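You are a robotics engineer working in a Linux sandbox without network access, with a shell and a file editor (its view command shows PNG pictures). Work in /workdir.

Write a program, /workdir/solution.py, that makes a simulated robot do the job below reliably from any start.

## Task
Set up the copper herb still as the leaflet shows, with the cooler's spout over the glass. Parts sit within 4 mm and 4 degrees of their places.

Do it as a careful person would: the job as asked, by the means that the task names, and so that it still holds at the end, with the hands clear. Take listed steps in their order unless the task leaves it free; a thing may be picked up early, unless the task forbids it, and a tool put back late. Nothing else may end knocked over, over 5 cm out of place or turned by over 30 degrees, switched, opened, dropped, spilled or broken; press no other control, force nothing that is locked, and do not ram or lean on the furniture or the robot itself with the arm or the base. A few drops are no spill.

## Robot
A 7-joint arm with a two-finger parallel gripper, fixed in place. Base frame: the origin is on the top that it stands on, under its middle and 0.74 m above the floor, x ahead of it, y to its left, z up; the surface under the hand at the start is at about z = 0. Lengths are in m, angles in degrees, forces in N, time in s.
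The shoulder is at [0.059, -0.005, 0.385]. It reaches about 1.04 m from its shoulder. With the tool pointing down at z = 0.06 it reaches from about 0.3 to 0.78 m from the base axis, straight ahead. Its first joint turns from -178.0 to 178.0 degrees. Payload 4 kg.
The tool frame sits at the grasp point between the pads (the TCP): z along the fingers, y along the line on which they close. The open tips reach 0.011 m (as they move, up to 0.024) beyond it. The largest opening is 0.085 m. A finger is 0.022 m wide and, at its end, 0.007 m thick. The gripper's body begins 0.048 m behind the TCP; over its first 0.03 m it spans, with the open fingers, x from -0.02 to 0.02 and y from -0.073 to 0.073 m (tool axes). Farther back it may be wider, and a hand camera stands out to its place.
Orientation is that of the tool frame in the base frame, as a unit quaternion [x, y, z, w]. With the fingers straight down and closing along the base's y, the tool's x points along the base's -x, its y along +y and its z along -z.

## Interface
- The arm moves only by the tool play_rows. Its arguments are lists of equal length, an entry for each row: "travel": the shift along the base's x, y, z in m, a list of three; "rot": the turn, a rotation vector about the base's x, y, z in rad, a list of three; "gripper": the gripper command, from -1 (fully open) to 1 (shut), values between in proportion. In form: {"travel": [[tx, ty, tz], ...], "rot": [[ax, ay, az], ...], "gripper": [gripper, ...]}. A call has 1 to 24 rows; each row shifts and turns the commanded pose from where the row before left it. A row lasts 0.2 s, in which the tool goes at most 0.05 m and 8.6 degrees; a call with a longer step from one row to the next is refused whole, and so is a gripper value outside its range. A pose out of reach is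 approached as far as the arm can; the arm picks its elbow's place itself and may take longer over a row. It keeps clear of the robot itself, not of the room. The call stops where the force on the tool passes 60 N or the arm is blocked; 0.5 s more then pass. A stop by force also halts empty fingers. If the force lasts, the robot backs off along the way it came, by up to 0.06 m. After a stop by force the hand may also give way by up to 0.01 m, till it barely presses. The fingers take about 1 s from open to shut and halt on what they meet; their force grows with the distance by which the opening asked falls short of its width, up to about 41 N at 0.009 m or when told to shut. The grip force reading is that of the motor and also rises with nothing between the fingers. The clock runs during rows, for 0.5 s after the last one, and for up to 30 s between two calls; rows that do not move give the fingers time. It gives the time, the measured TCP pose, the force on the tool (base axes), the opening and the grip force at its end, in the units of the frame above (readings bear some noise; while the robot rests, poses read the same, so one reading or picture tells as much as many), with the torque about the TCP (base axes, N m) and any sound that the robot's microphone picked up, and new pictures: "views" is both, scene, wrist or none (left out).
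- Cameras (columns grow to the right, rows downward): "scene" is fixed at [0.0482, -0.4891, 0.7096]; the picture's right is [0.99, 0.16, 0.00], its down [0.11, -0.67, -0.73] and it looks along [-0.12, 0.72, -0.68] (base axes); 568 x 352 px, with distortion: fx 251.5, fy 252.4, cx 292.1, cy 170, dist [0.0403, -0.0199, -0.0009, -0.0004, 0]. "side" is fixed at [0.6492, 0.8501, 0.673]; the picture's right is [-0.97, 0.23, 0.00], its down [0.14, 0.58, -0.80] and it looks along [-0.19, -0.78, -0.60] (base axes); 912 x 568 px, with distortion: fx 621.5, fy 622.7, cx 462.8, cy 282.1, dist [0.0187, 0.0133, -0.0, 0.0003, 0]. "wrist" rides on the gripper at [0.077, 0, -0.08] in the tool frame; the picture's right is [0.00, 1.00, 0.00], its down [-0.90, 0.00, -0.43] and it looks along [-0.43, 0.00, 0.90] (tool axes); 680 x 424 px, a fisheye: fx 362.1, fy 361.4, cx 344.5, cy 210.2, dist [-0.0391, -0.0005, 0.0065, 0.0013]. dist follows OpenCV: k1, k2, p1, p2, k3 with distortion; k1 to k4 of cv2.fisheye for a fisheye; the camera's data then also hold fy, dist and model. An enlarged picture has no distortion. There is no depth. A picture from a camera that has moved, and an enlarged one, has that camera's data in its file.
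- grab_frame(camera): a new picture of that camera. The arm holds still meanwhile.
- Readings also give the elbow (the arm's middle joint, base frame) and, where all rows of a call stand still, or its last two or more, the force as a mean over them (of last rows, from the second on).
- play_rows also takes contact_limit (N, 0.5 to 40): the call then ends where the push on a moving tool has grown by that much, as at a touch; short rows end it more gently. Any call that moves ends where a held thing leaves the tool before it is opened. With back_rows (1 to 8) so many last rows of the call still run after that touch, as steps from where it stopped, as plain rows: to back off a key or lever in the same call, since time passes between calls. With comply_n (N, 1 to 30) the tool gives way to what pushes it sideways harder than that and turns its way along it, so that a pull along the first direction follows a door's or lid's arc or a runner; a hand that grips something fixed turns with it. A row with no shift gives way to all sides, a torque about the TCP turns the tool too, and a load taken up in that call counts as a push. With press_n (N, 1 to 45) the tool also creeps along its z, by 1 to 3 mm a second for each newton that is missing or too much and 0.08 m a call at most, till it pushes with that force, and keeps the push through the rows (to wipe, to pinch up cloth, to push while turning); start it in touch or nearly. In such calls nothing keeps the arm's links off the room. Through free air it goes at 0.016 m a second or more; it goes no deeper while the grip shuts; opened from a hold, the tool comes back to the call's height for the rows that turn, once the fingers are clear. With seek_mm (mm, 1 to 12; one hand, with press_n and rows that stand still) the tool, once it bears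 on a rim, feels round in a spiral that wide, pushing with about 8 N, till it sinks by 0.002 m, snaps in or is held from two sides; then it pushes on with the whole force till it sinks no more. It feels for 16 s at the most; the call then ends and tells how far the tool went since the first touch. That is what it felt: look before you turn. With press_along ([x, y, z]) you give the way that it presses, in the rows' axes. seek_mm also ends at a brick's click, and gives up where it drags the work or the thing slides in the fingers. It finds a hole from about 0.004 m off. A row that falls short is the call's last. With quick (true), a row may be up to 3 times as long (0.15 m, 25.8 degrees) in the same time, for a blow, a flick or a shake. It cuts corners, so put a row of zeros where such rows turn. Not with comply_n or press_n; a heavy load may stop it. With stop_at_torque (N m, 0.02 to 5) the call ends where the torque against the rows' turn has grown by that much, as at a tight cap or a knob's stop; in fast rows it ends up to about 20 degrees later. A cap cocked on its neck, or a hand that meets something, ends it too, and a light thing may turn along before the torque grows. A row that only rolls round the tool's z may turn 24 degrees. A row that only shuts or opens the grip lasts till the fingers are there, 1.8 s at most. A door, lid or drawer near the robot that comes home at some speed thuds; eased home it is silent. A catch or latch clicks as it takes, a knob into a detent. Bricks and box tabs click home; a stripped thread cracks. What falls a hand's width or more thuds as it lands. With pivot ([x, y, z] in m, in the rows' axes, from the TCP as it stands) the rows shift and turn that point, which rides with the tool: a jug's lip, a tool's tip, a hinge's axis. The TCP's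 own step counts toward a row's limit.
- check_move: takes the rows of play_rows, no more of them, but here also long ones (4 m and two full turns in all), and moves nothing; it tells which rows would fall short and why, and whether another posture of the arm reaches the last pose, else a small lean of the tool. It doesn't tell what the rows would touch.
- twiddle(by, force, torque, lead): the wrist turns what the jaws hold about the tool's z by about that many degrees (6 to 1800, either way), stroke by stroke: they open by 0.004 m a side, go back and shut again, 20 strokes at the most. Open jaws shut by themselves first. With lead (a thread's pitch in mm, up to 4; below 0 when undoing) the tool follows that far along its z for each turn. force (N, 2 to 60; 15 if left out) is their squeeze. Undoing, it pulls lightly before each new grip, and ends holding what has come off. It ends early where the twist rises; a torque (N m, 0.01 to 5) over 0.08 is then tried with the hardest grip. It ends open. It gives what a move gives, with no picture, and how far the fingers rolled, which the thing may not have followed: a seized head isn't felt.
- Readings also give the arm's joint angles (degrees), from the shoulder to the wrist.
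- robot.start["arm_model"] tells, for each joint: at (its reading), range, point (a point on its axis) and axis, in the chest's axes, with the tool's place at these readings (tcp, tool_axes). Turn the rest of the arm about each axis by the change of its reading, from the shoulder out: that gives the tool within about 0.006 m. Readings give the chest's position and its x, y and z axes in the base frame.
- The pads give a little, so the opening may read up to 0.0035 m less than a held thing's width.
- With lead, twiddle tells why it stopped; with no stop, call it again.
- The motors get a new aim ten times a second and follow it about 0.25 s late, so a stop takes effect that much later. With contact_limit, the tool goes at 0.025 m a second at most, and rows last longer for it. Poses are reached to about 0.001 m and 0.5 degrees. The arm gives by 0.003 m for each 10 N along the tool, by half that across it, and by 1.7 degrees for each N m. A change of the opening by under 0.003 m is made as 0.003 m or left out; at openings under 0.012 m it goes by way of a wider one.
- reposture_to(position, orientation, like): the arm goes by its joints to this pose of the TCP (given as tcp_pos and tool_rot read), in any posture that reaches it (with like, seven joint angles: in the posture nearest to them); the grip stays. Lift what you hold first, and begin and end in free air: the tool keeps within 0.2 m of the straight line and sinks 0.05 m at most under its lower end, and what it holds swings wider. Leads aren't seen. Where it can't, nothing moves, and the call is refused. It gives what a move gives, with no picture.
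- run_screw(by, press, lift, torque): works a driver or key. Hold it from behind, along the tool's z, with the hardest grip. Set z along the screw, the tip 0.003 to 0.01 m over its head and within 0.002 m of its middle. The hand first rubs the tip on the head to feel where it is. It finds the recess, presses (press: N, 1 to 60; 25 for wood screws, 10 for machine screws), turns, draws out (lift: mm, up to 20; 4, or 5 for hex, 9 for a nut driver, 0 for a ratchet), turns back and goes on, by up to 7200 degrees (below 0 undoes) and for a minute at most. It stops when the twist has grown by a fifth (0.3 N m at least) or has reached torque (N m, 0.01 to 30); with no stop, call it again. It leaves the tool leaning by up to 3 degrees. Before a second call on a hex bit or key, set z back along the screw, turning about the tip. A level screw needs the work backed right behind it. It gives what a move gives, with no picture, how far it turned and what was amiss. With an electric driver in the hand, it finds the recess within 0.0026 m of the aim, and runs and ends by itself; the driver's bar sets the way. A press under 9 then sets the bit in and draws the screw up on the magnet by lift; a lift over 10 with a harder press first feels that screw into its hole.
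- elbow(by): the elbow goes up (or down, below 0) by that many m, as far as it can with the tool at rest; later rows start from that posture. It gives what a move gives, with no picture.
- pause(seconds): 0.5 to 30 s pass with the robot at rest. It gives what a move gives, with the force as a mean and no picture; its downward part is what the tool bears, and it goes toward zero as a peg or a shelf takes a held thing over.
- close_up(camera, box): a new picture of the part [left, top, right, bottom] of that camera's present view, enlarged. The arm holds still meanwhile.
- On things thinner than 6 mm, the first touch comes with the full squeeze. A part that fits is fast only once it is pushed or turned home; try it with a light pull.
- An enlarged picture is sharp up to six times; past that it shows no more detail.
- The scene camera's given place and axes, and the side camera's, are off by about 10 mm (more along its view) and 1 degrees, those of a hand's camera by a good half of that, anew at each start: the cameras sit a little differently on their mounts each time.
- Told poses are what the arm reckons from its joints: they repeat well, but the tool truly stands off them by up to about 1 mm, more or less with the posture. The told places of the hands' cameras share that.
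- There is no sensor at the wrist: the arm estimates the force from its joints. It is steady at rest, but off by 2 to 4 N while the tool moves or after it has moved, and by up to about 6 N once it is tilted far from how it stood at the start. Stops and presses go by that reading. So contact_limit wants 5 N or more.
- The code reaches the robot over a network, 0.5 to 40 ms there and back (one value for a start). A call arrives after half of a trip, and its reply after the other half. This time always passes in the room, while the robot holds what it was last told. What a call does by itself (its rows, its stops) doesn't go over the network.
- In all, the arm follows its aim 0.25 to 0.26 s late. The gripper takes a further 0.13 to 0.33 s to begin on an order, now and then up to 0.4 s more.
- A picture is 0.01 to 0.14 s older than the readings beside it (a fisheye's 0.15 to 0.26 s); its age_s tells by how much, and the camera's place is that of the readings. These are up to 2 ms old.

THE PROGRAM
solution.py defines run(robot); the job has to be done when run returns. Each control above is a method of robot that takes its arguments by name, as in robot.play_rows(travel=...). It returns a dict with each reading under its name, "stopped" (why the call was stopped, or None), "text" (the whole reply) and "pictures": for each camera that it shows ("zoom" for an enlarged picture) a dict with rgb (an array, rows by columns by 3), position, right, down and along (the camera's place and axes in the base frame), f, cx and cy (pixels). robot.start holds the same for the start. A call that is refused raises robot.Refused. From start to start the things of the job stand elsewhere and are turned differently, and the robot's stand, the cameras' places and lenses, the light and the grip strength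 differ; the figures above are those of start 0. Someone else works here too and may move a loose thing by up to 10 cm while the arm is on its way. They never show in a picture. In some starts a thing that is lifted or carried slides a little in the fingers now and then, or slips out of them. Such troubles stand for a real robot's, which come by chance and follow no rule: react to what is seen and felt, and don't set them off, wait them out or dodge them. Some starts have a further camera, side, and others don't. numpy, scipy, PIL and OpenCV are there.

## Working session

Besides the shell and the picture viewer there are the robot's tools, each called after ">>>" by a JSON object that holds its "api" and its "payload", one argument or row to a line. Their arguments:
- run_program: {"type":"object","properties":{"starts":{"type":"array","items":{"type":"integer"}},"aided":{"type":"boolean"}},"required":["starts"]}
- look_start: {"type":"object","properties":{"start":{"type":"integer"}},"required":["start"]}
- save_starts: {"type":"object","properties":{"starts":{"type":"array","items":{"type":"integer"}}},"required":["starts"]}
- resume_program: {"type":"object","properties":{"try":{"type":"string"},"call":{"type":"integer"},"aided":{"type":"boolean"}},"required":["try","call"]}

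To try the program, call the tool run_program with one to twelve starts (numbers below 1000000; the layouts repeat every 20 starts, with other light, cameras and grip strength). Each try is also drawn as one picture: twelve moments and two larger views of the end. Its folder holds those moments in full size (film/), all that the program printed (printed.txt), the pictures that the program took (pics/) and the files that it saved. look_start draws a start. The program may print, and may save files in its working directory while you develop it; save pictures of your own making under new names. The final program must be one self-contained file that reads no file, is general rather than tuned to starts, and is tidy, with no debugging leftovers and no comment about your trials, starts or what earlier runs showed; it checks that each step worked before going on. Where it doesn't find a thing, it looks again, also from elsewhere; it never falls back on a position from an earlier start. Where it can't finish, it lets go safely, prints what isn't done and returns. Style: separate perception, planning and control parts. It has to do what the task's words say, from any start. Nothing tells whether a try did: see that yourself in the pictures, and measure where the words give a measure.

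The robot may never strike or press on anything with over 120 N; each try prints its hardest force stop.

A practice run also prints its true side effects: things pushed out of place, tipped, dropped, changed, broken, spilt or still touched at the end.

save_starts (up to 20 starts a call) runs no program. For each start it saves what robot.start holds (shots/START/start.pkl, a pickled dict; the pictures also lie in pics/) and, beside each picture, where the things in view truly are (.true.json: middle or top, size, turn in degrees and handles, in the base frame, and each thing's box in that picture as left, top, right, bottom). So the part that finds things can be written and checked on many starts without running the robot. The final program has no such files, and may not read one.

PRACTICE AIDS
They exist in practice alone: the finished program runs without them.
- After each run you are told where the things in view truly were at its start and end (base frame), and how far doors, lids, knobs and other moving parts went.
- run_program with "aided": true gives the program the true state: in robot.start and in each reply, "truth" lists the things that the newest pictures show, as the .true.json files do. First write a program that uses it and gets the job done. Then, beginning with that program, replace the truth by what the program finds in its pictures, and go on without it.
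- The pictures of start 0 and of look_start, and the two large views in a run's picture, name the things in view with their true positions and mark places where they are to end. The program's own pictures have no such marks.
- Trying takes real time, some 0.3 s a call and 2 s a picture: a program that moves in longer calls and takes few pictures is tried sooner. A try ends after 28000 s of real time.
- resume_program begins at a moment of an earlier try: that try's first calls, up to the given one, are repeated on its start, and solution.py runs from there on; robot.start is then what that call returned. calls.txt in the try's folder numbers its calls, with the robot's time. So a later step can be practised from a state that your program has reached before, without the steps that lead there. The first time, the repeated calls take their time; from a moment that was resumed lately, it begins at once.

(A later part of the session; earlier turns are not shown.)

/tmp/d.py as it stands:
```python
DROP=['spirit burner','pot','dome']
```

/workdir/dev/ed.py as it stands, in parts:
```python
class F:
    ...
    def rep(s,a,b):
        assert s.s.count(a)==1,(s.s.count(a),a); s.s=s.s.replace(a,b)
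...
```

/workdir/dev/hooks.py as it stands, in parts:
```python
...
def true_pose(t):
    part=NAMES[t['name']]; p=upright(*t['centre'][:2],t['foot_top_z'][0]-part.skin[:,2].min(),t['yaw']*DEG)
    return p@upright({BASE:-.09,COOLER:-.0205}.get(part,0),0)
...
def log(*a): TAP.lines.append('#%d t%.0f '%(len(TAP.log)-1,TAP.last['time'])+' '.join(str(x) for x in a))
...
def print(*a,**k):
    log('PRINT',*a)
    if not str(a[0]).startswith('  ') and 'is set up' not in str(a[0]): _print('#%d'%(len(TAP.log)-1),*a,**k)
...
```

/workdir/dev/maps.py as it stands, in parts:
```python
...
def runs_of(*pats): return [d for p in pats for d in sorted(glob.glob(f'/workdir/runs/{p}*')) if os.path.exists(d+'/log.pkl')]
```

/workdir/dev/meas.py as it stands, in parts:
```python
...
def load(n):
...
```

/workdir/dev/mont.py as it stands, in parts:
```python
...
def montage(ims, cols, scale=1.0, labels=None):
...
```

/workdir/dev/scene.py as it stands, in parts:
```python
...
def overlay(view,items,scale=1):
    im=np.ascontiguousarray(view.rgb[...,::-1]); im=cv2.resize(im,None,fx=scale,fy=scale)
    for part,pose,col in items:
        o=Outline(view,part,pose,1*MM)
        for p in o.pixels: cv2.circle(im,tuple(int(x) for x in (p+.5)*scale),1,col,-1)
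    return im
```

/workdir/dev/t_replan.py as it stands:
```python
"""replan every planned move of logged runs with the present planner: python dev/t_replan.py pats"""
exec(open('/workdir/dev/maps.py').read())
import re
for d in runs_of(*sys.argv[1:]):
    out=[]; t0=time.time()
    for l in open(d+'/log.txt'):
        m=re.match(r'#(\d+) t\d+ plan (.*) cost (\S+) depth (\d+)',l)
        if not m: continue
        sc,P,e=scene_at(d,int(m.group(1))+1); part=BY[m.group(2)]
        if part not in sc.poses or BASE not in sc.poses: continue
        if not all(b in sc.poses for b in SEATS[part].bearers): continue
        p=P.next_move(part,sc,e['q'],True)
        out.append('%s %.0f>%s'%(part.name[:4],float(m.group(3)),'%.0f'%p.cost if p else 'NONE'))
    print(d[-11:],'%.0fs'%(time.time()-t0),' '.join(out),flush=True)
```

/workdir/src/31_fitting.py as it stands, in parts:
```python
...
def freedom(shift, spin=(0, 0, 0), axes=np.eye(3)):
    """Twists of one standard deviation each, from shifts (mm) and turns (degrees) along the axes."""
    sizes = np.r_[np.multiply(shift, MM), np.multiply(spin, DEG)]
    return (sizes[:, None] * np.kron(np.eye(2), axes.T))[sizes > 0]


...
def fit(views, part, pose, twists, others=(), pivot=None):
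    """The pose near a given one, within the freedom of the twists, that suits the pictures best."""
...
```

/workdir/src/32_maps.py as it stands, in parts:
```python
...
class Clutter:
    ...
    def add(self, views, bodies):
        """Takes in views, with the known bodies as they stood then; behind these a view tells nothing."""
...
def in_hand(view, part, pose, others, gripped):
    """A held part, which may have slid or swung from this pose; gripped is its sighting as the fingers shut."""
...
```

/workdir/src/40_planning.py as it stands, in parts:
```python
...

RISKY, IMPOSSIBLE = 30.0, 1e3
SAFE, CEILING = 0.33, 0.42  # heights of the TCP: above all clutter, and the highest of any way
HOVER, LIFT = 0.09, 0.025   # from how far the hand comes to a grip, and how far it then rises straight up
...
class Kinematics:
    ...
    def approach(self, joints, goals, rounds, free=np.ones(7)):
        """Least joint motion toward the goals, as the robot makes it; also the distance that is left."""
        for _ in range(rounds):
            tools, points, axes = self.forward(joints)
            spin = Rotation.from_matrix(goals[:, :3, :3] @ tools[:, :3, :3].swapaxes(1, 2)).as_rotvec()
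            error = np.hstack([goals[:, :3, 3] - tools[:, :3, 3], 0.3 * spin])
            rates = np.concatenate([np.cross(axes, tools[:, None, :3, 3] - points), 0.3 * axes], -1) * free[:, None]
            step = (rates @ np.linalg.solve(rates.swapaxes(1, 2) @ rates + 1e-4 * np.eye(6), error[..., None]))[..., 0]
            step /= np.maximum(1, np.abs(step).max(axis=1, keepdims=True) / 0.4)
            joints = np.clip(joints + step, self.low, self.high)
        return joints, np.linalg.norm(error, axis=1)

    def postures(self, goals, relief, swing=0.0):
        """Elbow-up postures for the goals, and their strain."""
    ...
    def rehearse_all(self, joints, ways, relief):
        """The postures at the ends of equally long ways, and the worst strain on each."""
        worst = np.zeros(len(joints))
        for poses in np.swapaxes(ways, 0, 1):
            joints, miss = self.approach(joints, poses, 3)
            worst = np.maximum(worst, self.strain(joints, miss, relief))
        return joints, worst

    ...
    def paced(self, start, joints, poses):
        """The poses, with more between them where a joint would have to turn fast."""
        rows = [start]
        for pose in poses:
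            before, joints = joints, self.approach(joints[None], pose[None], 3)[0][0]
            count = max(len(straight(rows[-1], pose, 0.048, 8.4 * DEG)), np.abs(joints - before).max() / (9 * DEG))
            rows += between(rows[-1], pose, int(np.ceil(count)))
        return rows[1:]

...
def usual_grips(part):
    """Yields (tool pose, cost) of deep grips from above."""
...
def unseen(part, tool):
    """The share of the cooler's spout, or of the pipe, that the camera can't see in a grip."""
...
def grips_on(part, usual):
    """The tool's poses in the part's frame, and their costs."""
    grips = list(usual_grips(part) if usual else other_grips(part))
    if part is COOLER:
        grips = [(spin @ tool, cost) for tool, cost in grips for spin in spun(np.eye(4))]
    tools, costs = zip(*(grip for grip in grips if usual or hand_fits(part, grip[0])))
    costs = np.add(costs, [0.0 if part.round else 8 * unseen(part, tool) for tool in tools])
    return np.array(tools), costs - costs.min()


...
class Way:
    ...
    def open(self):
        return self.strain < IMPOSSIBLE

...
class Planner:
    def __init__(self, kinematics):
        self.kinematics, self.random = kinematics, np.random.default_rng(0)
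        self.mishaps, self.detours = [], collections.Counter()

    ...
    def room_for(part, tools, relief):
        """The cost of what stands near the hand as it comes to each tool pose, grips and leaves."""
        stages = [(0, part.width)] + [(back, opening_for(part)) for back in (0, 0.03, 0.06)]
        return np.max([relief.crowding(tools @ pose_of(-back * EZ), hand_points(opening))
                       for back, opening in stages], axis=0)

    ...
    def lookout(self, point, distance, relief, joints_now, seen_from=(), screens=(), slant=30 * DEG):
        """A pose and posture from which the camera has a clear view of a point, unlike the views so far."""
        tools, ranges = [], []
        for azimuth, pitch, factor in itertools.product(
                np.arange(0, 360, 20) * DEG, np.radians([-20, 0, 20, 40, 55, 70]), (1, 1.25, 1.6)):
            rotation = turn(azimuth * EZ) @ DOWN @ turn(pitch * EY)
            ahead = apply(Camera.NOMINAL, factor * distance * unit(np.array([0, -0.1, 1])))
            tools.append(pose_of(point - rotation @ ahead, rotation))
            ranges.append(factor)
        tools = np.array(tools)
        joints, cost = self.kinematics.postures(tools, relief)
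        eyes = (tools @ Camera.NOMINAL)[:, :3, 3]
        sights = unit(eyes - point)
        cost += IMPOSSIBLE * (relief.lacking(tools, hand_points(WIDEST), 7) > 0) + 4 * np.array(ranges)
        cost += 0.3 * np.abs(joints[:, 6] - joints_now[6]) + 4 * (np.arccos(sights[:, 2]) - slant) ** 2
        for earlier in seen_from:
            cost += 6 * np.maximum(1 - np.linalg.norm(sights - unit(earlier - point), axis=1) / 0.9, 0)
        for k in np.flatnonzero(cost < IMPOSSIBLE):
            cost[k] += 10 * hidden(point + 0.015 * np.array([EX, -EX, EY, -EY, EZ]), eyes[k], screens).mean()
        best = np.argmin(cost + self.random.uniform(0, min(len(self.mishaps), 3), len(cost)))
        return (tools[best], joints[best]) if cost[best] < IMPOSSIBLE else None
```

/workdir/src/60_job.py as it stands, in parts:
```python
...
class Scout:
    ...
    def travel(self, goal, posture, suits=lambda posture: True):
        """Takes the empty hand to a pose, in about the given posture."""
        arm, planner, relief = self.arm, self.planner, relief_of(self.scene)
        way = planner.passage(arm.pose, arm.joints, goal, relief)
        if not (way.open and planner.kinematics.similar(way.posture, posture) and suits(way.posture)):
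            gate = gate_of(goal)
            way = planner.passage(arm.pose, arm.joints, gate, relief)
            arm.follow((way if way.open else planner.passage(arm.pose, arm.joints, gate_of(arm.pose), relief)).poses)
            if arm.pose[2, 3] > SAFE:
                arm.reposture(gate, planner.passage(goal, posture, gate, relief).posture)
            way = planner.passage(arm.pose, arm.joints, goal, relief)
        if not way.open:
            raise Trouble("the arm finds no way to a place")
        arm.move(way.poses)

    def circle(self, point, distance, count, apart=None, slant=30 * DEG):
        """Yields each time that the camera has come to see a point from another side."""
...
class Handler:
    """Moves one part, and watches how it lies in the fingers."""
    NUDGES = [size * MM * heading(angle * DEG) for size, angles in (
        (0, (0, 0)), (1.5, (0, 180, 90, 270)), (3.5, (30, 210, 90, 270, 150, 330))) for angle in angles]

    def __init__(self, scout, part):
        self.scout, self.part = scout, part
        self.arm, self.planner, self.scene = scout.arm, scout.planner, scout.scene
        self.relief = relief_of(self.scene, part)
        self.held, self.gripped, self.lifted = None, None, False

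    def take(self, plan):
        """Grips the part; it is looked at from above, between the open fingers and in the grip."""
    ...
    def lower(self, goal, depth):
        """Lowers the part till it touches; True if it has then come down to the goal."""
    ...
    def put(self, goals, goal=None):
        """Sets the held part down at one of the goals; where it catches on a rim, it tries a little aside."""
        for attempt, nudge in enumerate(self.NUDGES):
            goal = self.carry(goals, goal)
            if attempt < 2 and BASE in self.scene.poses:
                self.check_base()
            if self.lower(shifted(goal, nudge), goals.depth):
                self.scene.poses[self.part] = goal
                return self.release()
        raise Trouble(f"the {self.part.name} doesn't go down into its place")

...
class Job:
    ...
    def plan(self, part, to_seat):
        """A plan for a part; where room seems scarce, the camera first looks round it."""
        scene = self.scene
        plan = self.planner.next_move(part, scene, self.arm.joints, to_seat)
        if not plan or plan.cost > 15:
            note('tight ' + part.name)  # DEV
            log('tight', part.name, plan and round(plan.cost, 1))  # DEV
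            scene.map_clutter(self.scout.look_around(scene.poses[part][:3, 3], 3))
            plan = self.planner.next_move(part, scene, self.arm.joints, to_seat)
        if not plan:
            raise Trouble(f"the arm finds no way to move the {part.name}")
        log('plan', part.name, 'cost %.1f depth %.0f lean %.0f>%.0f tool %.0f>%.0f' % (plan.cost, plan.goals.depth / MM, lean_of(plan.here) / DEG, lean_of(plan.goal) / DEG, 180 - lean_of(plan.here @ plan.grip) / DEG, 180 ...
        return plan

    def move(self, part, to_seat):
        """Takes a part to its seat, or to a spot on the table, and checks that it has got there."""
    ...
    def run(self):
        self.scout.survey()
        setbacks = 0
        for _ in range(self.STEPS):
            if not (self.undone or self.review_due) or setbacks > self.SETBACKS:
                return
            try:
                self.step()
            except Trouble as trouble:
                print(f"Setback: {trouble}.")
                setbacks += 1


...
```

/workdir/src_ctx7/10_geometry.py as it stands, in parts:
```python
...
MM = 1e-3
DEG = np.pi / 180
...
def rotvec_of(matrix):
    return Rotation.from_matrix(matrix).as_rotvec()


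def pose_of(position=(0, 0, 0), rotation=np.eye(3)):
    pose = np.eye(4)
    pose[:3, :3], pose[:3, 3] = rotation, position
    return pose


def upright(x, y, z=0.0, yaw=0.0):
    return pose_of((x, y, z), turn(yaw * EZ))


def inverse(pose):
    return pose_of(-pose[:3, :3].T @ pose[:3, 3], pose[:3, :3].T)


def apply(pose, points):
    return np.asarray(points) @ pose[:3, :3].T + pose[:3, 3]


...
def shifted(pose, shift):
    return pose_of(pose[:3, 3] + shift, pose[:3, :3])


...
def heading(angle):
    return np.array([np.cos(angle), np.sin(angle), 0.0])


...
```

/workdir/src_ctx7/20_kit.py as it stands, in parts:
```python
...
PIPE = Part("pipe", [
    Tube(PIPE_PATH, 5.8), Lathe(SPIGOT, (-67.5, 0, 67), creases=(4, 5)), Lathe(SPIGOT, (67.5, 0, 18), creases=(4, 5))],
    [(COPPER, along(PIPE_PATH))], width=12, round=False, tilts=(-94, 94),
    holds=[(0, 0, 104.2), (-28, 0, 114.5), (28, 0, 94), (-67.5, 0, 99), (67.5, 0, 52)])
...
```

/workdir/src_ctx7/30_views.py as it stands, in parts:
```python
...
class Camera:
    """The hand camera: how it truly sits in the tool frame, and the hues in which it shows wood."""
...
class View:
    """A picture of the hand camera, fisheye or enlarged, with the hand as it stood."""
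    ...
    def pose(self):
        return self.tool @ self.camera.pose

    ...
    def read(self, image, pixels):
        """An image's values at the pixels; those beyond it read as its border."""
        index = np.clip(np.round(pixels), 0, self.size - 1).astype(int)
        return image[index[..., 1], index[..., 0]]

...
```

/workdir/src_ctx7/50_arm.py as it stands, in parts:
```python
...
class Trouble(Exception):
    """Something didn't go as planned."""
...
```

View /workdir/v/a.jpg

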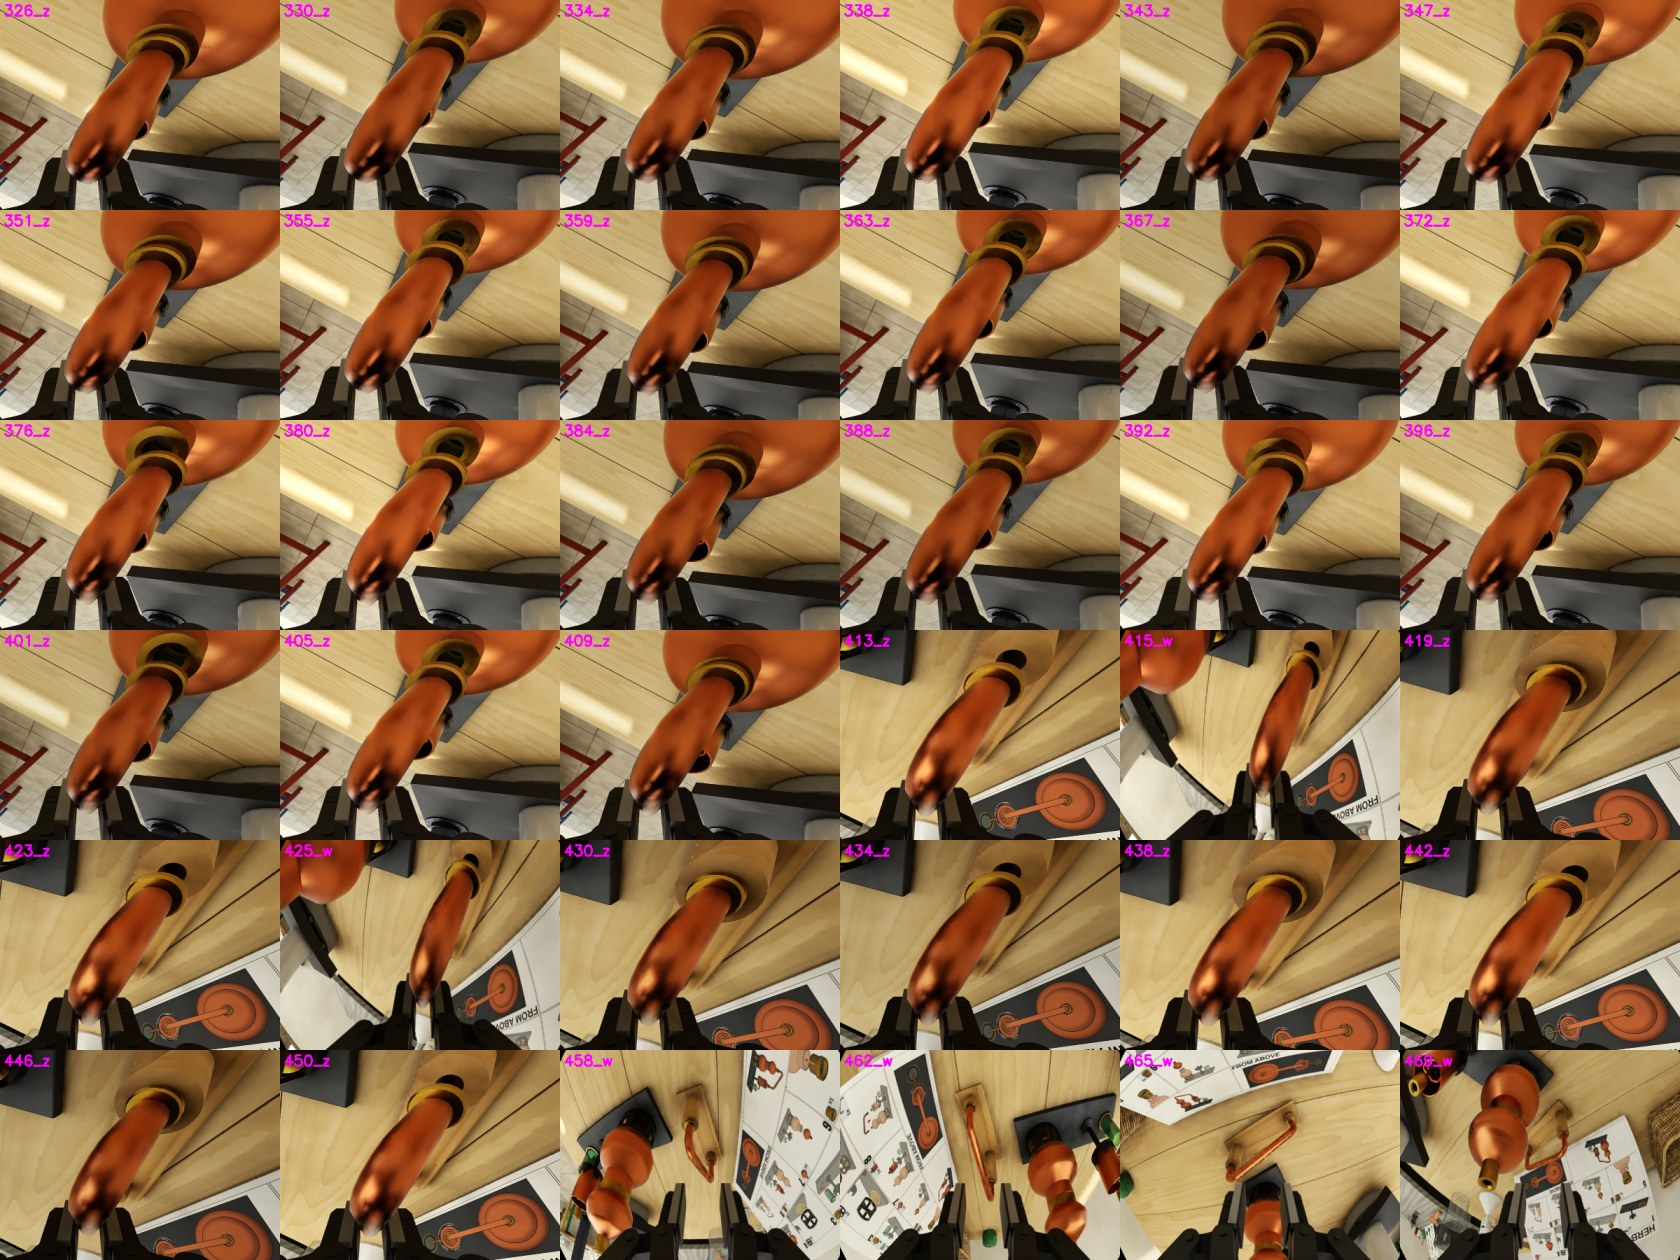

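```bash
cd /workdir && ls runs/027_start89/pics | head -6 | tr '\n' ' '; ls runs/026_start89/pics/*.png | xargs -n1 basename | sed 's/.png//' | tail -62 | tr '\n' ' '; echo; grep -E 'close_up|grab' runs/026_start89/calls.txt | tail -62 | awk '{printf "%s ",$1}'; cat > /tmp/p.py <<'EOF'
exec(open('/workdir/dev/maps.py').read())
d0='runs/027_start89'; d='runs/026_start89'
L=pickle.load(open(d0+'/log.pkl','rb')); m=Camera(cv2.imread(d+'/pics/000_wrist.png')[...,::-1]); m.pose=L[-1]['cal']
e=[x for x in L if 'wrist' in x['pics']][3]; tool=pose_of(e['tcp'],Rotation.from_quat(e['rot']).as_matrix()); off=apply(inverse(tool),np.array(e['pics']['wrist']['position'])); print(off/MM)
def V(k,w=.012):
    f=glob.glob(f'{d}/pics/{k:03d}_*.png')[0]; j=json.load(open(f[:-4]+'.json')); j['rgb']=cv2.imread(f)[...,::-1].copy()
    v=View(j,m,np.zeros(3),w); v.tool[:3,3]=np.array(j['position'])-v.tool[:3,:3]@off; return v
if __name__=='__main__':
  ks=[int(os.path.basename(f)[:3]) for f in sorted(glob.glob(d+'/pics/*.png')) if 290<=int(os.path.basename(f)[:3])<=335]; print(ks)
  ims=[];lab=[]
  for k in ks:
    v=V(k); print(k,v.tool[:3,3]/MM,v.bend is not None); ims.append(cv2.resize(v.rgb[...,::-1],(400,300))); lab.append(str(k))
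  cv2.imwrite('v/a.jpg',montage(ims,5,.8,lab),[1,88])
EOF
python /tmp/p.py
```

```text
004_wrist.json 004_wrist.png 007_wrist.json 007_wrist.png 011_wrist.json 011_wrist.png 275_wrist 279_wrist 283_wrist 286_wrist 290_wrist 296_zoom 299_zoom 302_zoom 306_zoom 308_wrist 312_zoom 317_zoom 320_zoom 322_wrist 326_zoom 330_zoom 334_zoom 338_zoom 343_zoom 347_zoom 351_zoom 355_zoom 359_zoom 363_zoom 367_zoom 372_zoom 376_zoom 380_zoom 384_zoom 388_zoom 392_zoom 396_zoom 401_zoom 405_zoom 409_zoom 413_zoom 415_wrist 419_zoom 423_zoom 425_wrist 430_zoom 434_zoom 438_zoom 442_zoom 446_zoom 450_zoom 458_wrist 462_wrist 465_wrist 469_wrist 473_zoom 476_zoom 480_zoom 486_zoom 489_zoom 492_zoom 497_zoom 499_wrist 505_zoom 508_zoom 514_zoom 518_zoom 
237 241 244 247 251 256 259 262 266 268 272 276 279 281 285 289 293 297 301 305 309 313 317 321 325 329 333 337 341 345 349 353 357 361 365 369 371 375 379 381 385 389 393 397 401 405 412 416 419 423 426 429 433 439 442 445 449 451 457 460 466 469 [ 76.91   0.48 -79.87]
[290, 296, 299, 302, 306, 308, 312, 317, 320, 322, 326, 330, 334]
290 [ 457.65 -263.84  386.98] True
296 [548.95  -8.76 190.77] False
299 [502.61 -25.97 114.29] False
302 [502.62 -25.96 114.31] False
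306 [359.07 120.6  315.21] False
308 [359.08 120.61 315.3 ] True
312 [358.13 120.12 301.1 ] False
317 [358.33 120.09 316.45] False
320 [358.92 120.56 312.59] False
322 [358.91 120.56 312.5 ] True
326 [358.39 122.27 290.4 ] False
330 [358.17 121.42 313.15] False
334 [359.91 121.27 289.89] False
```

```bash
cd /workdir && cat > /tmp/q.py <<'EOF'
__name__='x'
exec(open('/tmp/p.py').read())
rest=upright(.5,-.028,0,-123*DEG); rest=true_pose([t for x in L for t in x.get('truth') or [] if t['name']=='swan neck pipe'][0])
v=V(302); g=fit([v],PIPE,rest,freedom((1.5,1.5,.4),(0,0,3))); held=inverse(v.tool)@g.pose; print('shut',g.edges,g.points,(g.pose[:3,3]-rest[:3,3])/MM, 'tool in pipe', (inverse(g.pose)@v.tool)[:3,:3].round(2))
ims=[];lab=[]; h0=held
DEBUG=False
for k in (299,302,306,312,317,320,326,330,334,338,409,450):
    v=V(k,.036 if k<300 else .012)
    if k>302: s=in_hand(v,PIPE,v.tool@held,[],g); held=inverse(v.tool)@s.pose
    else: s=g
    c=inverse(h0)@held
    print(k,'e%.2f n%d'%(s.edges,s.points),'spigots',(apply(c,[(-.0675,0,.067),(.0675,0,.018)])-[(-.0675,0,.067),(.0675,0,.018)]).ravel()/MM,rotvec_of(c[:3,:3])/DEG)
    ims.append(cv2.resize(overlay(v,[(PIPE,v.tool@h0,(255,0,0)),(PIPE,s.pose,(0,255,0))]),(540,400))); lab.append(str(k))
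cv2.imwrite('v/a.jpg',montage(ims[:9],3,1,lab[:9]),[1,88])
EOF
python /tmp/q.py
```

```text
[ 76.91   0.48 -79.87]
shut 0.3166970048284704 79 [-5.36  0.67 -0.14] tool in pipe [[-0.87 -0.19  0.45]
 [-0.34  0.9  -0.28]
 [-0.35 -0.39 -0.85]]
299 e0.32 n79 spigots [-0.  0.  0.  0.  0. -0.] [0. 0. 0.]
302 e0.32 n79 spigots [-0.  0.  0.  0.  0. -0.] [0. 0. 0.]
306 e0.30 n79 spigots [-0.03 -0.2  -0.17 -0.14  0.19 -0.47] [0.12 0.13 0.12]
312 e0.29 n79 spigots [ 0.04 -0.27 -0.11 -0.02  0.7  -0.27] [0.26 0.07 0.32]
317 e0.32 n78 spigots [ 0.08 -0.32 -0.13  0.03  0.93 -0.24] [0.35 0.05 0.41]
320 e0.25 n78 spigots [ 0.12 -0.18 -0.1   0.14  1.14 -0.02] [ 0.45 -0.03  0.4 ]
326 e0.25 n80 spigots [ 0.1  -0.3  -0.42  0.07  1.04 -0.48] [0.5  0.03 0.39]
330 e0.27 n80 spigots [ 0.11 -0.31 -0.6   0.08  1.02 -0.66] [0.57 0.03 0.36]
334 e0.22 n81 spigots [ 0.14 -0.48 -0.82  0.13  1.27 -0.83] [0.68 0.01 0.5 ]
338 e0.26 n82 spigots [ 0.21 -0.49 -0.93  0.29  1.49 -0.66] [ 0.76 -0.11  0.56]
409 e0.43 n86 spigots [-0.57 -0.17 -1.56  0.57  4.91  1.97] [ 2.37 -1.45  1.32]
450 e0.44 n86 spigots [-0.53 -0.63 -1.65  0.62  5.14  2.01] [ 2.28 -1.5   1.64]
```

View /workdir/v/a.jpg

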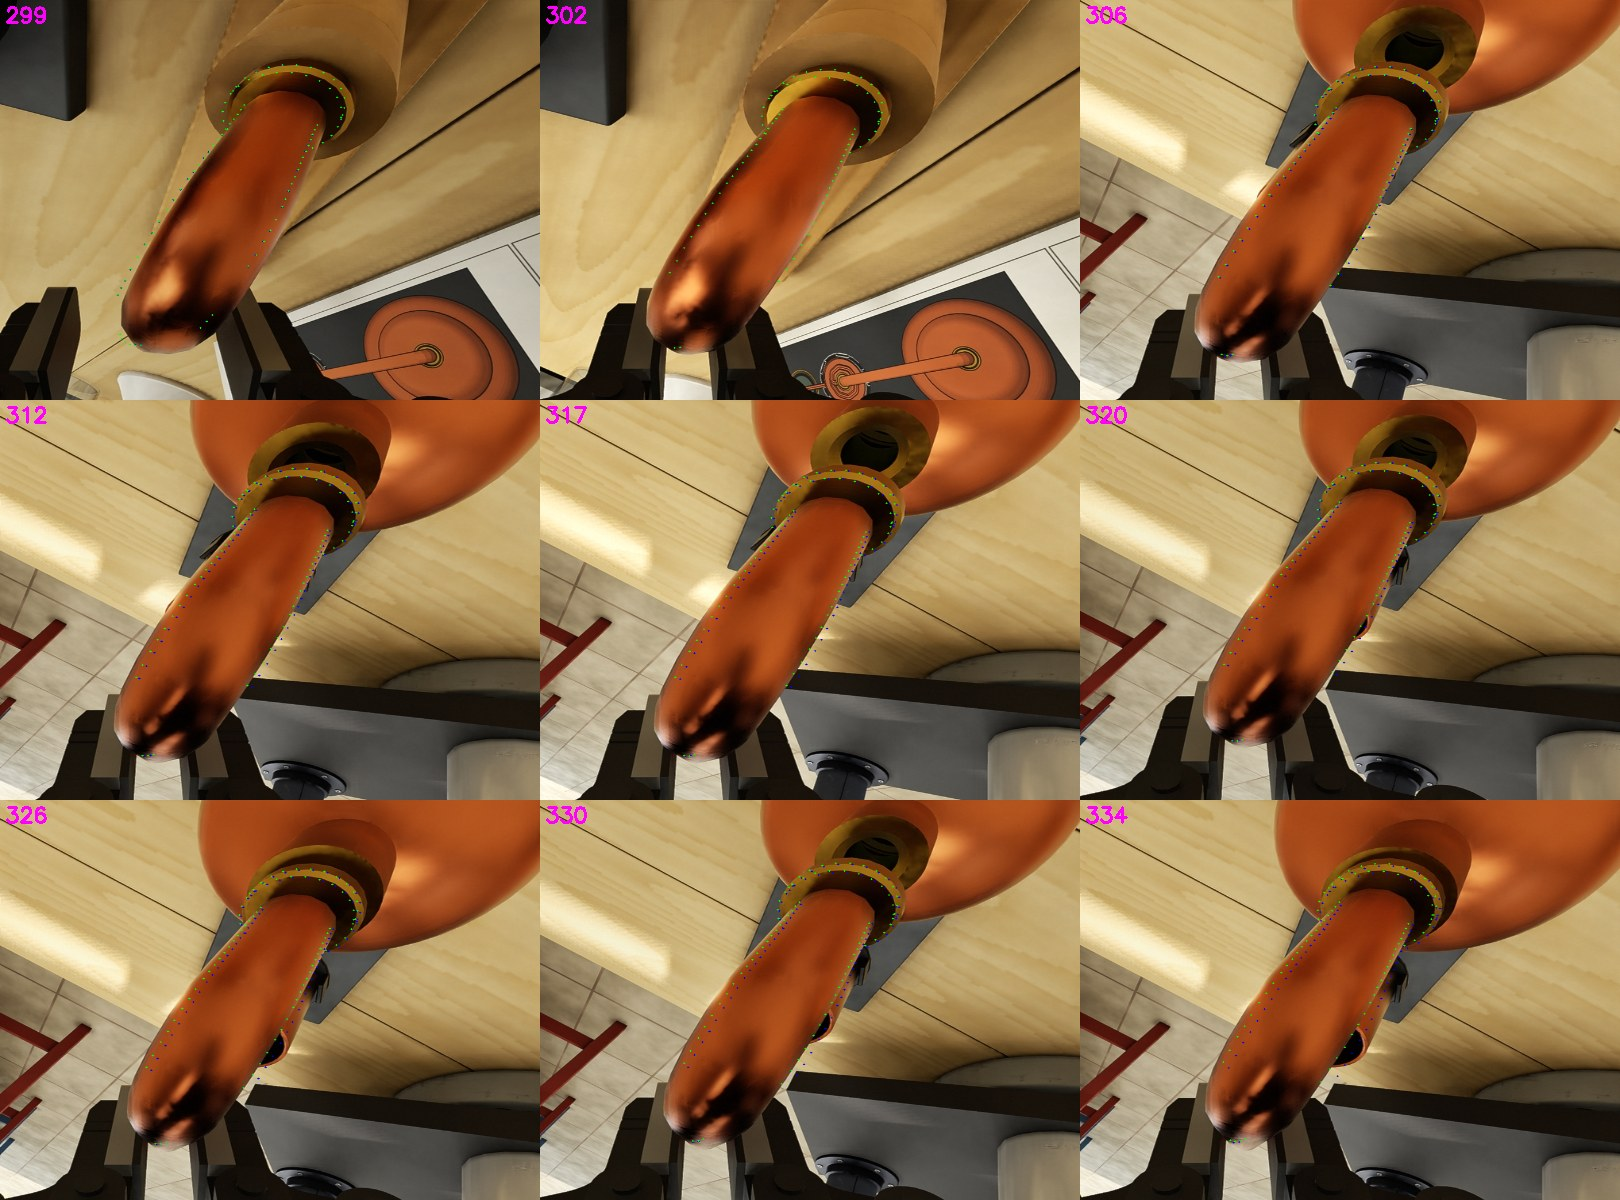

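```bash
cd /workdir && cat > /tmp/p.py <<'EOF'
exec(open('/workdir/dev/maps.py').read())
G=list(usual_grips(PIPE)); k=0
for pitch,side in itertools.product([0,-12,12,-24,24,-34,34,-44,44,-54,54,64],(1,-1)):
    row=[]
    for roll in (-42,-25,25,42):
        row.append('%.2f'%unseen(PIPE,G[k][0])); k+=1
    print(pitch,side,'cam x %.0f'%((G[k-1][0]@Camera.NOMINAL)[0,3]/MM),*row, end=' | ' if side==1 else '\n')
import re
for d in runs_of('02'):
    L=pickle.load(open(d+'/log.pkl','rb')); T=open(d+'/log.txt').read()
    H=[e['held'] for e in L if e['tag']=='shut pipe' and e.get('held') is not None]
    if H:
        g=inverse(H[-1]); print(d[5:],'u%.2f'%unseen(PIPE,g),'camx %.0f'%((g@Camera.NOMINAL)[0,3]/MM),'n',re.findall(r'shut pipe e\S+ c\S+ n(\d+)',T),'touches',len(re.findall(r' touch pipe \[',T)),end='; ')
EOF
python /tmp/p.py
```

```text
0 1 cam x 95 0.53 0.58 0.58 0.53 | 0 -1 cam x -50 0.67 0.69 0.69 0.67
-12 1 cam x 106 0.67 0.69 0.69 0.67 | -12 -1 cam x -71 0.78 0.80 0.80 0.78
12 1 cam x 79 0.44 0.40 0.40 0.44 | 12 -1 cam x -27 0.51 0.53 0.53 0.51
-24 1 cam x 114 0.76 0.80 0.80 0.76 | -24 -1 cam x -88 0.89 0.89 0.89 0.89
24 1 cam x 59 0.49 0.51 0.51 0.49 | 24 -1 cam x -3 0.51 0.56 0.56 0.51
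-34 1 cam x 116 0.78 0.80 0.80 0.78 | -34 -1 cam x -100 0.91 0.91 0.91 0.91
34 1 cam x 41 0.53 0.53 0.53 0.53 | 34 -1 cam x 17 0.47 0.58 0.58 0.47
-44 1 cam x 114 0.76 0.80 0.80 0.76 | -44 -1 cam x -109 0.91 0.91 0.91 0.91
44 1 cam x 22 0.56 0.56 0.56 0.56 | 44 -1 cam x 37 0.47 0.53 0.53 0.47
-54 1 cam x 110 0.80 0.82 0.82 0.80 | -54 -1 cam x -114 0.84 0.84 0.84 0.84
54 1 cam x 2 0.58 0.58 0.58 0.58 | 54 -1 cam x 55 0.49 0.51 0.51 0.49
64 1 cam x -18 0.62 0.62 0.62 0.62 | 64 -1 cam x 72 0.49 0.49 0.49 0.49
dir/runs/020_start1 u0.80 camx 116 n ['111'] touches 1; dir/runs/020_start13 u0.40 camx 84 n ['122'] touches 1; dir/runs/020_start2 u0.51 camx 63 n ['128'] touches 1; dir/runs/020_start3 u0.42 camx 83 n ['151'] touches 1; dir/runs/020_start4 u0.58 camx 100 n ['122'] touches 1; dir/runs/020_start7 u0.58 camx 99 n ['117'] touches 1; dir/runs/021_start45 u0.91 camx -97 n ['85'] touches 0; dir/runs/021_start46 u0.69 camx 109 n ['126'] touches 1; dir/runs/021_start48 u0.80 camx -65 n ['123'] touches 1; dir/runs/021_start49 u0.47 camx 48 n ['97'] touches 1; dir/runs/021_start50 u0.40 camx 84 n ['134'] touches 1; dir/runs/021_start51 u0.67 camx 110 n ['138'] touches 2; dir/runs/021_start54 u0.51 camx 66 n ['133'] touches 1; dir/runs/021_start55 u0.40 camx 85 n ['133'] touches 1; dir/runs/021_start56 u0.84 camx -85 n ['116'] touches 1; dir/runs/021_start57 u0.60 camx -103 n ['133', '174', '213', '147', '158', '128', '145', '128', '141', '127', '150', '141', '141', '143', '140', '139', '141', '127', '142', '142', '144', '144', '142', '143', '125', '140', '143', '140', '138', '139', '140', '141', '144', '138', '143', '141', '144', '142', '144', '142', '141', '140', '141', '143', '141', '129', '125', '128', '123', '123', '128', '128', '140', '139', '143'] touches 65; dir/runs/021_start58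 u0.56 camx 100 n ['131'] touches 1; dir/runs/021_start59 u0.89 camx -84 n ['127'] touches 1; dir/runs/022_start60 u0.53 camx 102 n ['133', '166', '72', '171'] touches 3; dir/runs/022_start61 u0.73 camx 147 n ['129', '158'] touches 1; dir/runs/022_start62 u0.91 camx -107 n ['158', '165', '118'] touches 2; dir/runs/022_start63 u0.76 camx 74 n ['161', '174'] touches 1; dir/runs/022_start64 u0.42 camx 30 n ['158', '161'] touches 1; dir/runs/022_start65 u0.91 camx -97 n ['100'] touches 0; dir/runs/024_start68 u0.40 camx 83 n ['163'] touches 1; dir/runs/025_start69 u0.91 camx -98 n ['107'] touches 1; dir/runs/025_start70 u0.40 camx 85 n ['170'] touches 2; dir/runs/025_start71 u0.69 camx 112 n ['133'] touches 1; dir/runs/025_start72 u0.53 camx 46 n ['156'] touches 1; dir/runs/025_start73 u0.38 camx 86 n ['179'] touches 1; dir/runs/025_start74 u0.51 camx 66 n ['174'] touches 1; dir/runs/027_start89 u0.47 camx 50 n ['115'] touches 1; 
```

```bash
cd /workdir && PYTHONPATH=dev python - <<'EOF'
from ed import F
with F('src/40_planning.py') as f:
    f.rep('''            joints = np.clip(joints + step, self.low, self.high)
''','''            joints = np.clip(joints + step, self.low, self.high)
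            if np.abs(error).max() < 1 * MM:
                break
''')
    f.rep('''            joints, miss = self.approach(joints, poses, 3)
''','''            joints, miss = self.approach(joints, poses, 5)
''')
    f.rep('''self.approach(joints[None], pose[None], 3)[0][0]''','''self.approach(joints[None], pose[None], 5)[0][0]''')
    f.rep('''    costs = np.add(costs, [0.0 if part.round else 8 * unseen(part, tool) for tool in tools])
''','''    blind = np.array([0.0 if part.round else unseen(part, tool) for tool in tools])
    costs = costs + 8 * blind + 60 * (part is PIPE) * np.maximum(blind - 0.7, 0)
''')
    f.rep('''for back in (0, 0.03, 0.06)]''','''for back in (0, HOVER / 2, HOVER)]''')
with F('src/60_job.py') as f:
    f.rep('''        arm.move(way.poses)

    def circle''','''        low = len(list(itertools.takewhile(lambda pose: pose[2, 3] < min(goal[2, 3] + 0.07, 0.2), way.poses[::-1])))
        arm.move(way.poses[:len(way.poses) - low])
        arm.move(way.poses[len(way.poses) - low:], contact_limit=15)

    def circle''')
    f.rep('''    NUDGES = [size * MM * heading(angle * DEG) for size, angles in (
        (0, (0, 0)), (1.5, (0, 180, 90, 270)), (3.5, (30, 210, 90, 270, 150, 330))) for angle in angles]
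''','''    # Along and across the part (mm), and the turn that keeps one end of the pipe where it is (degrees).
    NUDGES = [(0, 0, 0), (0, 0, 0)] + [np.multiply(nudge, sign) for nudge in (
        (0, 1.5, 1.3), (1.5, 0, 0), (0, 1.5, -1.3), (3, 1.7, 0), (0, 3.5, 0), (3, -1.7, 0)) for sign in (1, -1)]
''')
    f.rep('''        for attempt, nudge in enumerate(self.NUDGES):''','''        for attempt, (x, y, yaw) in enumerate(self.NUDGES):''')
    f.rep('''self.lower(shifted(goal, nudge), goals.depth):''','''self.lower(goal @ upright(x * MM, y * MM, 0, yaw * DEG * (self.part is PIPE)), goals.depth):''')
    f.rep('''        if not plan:
            raise Trouble(f"the arm finds no way to move the {part.name}")''','''        if not plan or plan.cost > RECKLESS:
            raise Trouble(f"the arm finds no safe way to move the {part.name}")''')
with F('src/40_planning.py') as f:
    f.rep('''RISKY, IMPOSSIBLE = 30.0, 1e3
''','''RISKY, RECKLESS, IMPOSSIBLE = 30.0, 150.0, 1e3  # costs
''')
EOF
timeout 500 python dev/t_replan.py 020_start1 027 | cut -c1-300
```

```text
/020_start1 6s spir 2>2 glas 2>2 pot  2>2 pot 1>1 herb 1>1 dome 2>1 cool 1>1 pipe 2>6
020_start13 7s spir 3>3 glas 1>1 pot  4>5 pot 1>1 herb 13>9 dome 2>2 cool 1>1 pipe 2>1
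027_start89 8s spir 0>0 glas 10>11 pot  1>1 pot 0>0 herb 0>3 dome 3>3 cool 1>1 pipe 9>15 pipe 14>15 pipe 10>15
```

```bash
cd /workdir && PYTHONPATH=dev python - <<'EOF'
from ed import F
with F('src/40_planning.py') as f:
    f.rep('''            if np.abs(error).max() < 1 * MM:
                break
        return joints, np.linalg.norm(error, axis=1)''','''            miss = np.linalg.norm(error, axis=1)
            if miss.max() < 1 * MM:
                break
        return joints, miss''')
    f.rep('''self.mishaps, self.detours = [], collections.Counter()''','''self.mishaps, self.detours, self.setbacks = [], collections.Counter(), 0''')
    f.rep('''min(len(self.mishaps), 3)''','''min(self.setbacks, 4)''')
with F('src/60_job.py') as f:
    f.rep('''        setbacks = 0
        for _ in range(self.STEPS):
            if not (self.undone or self.review_due) or setbacks > self.SETBACKS:''','''        for _ in range(self.STEPS):
            if not (self.undone or self.review_due) or self.planner.setbacks > self.SETBACKS:''')
    f.rep('''                setbacks += 1''','''                self.planner.setbacks += 1''')
EOF
echo "DROP=['glass','pot stand','herb basket','cooler']" > /tmp/d.py; ./mk.sh dev '/tmp/d.py dev/inject.py'
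```

```text
2193 solution.py
```

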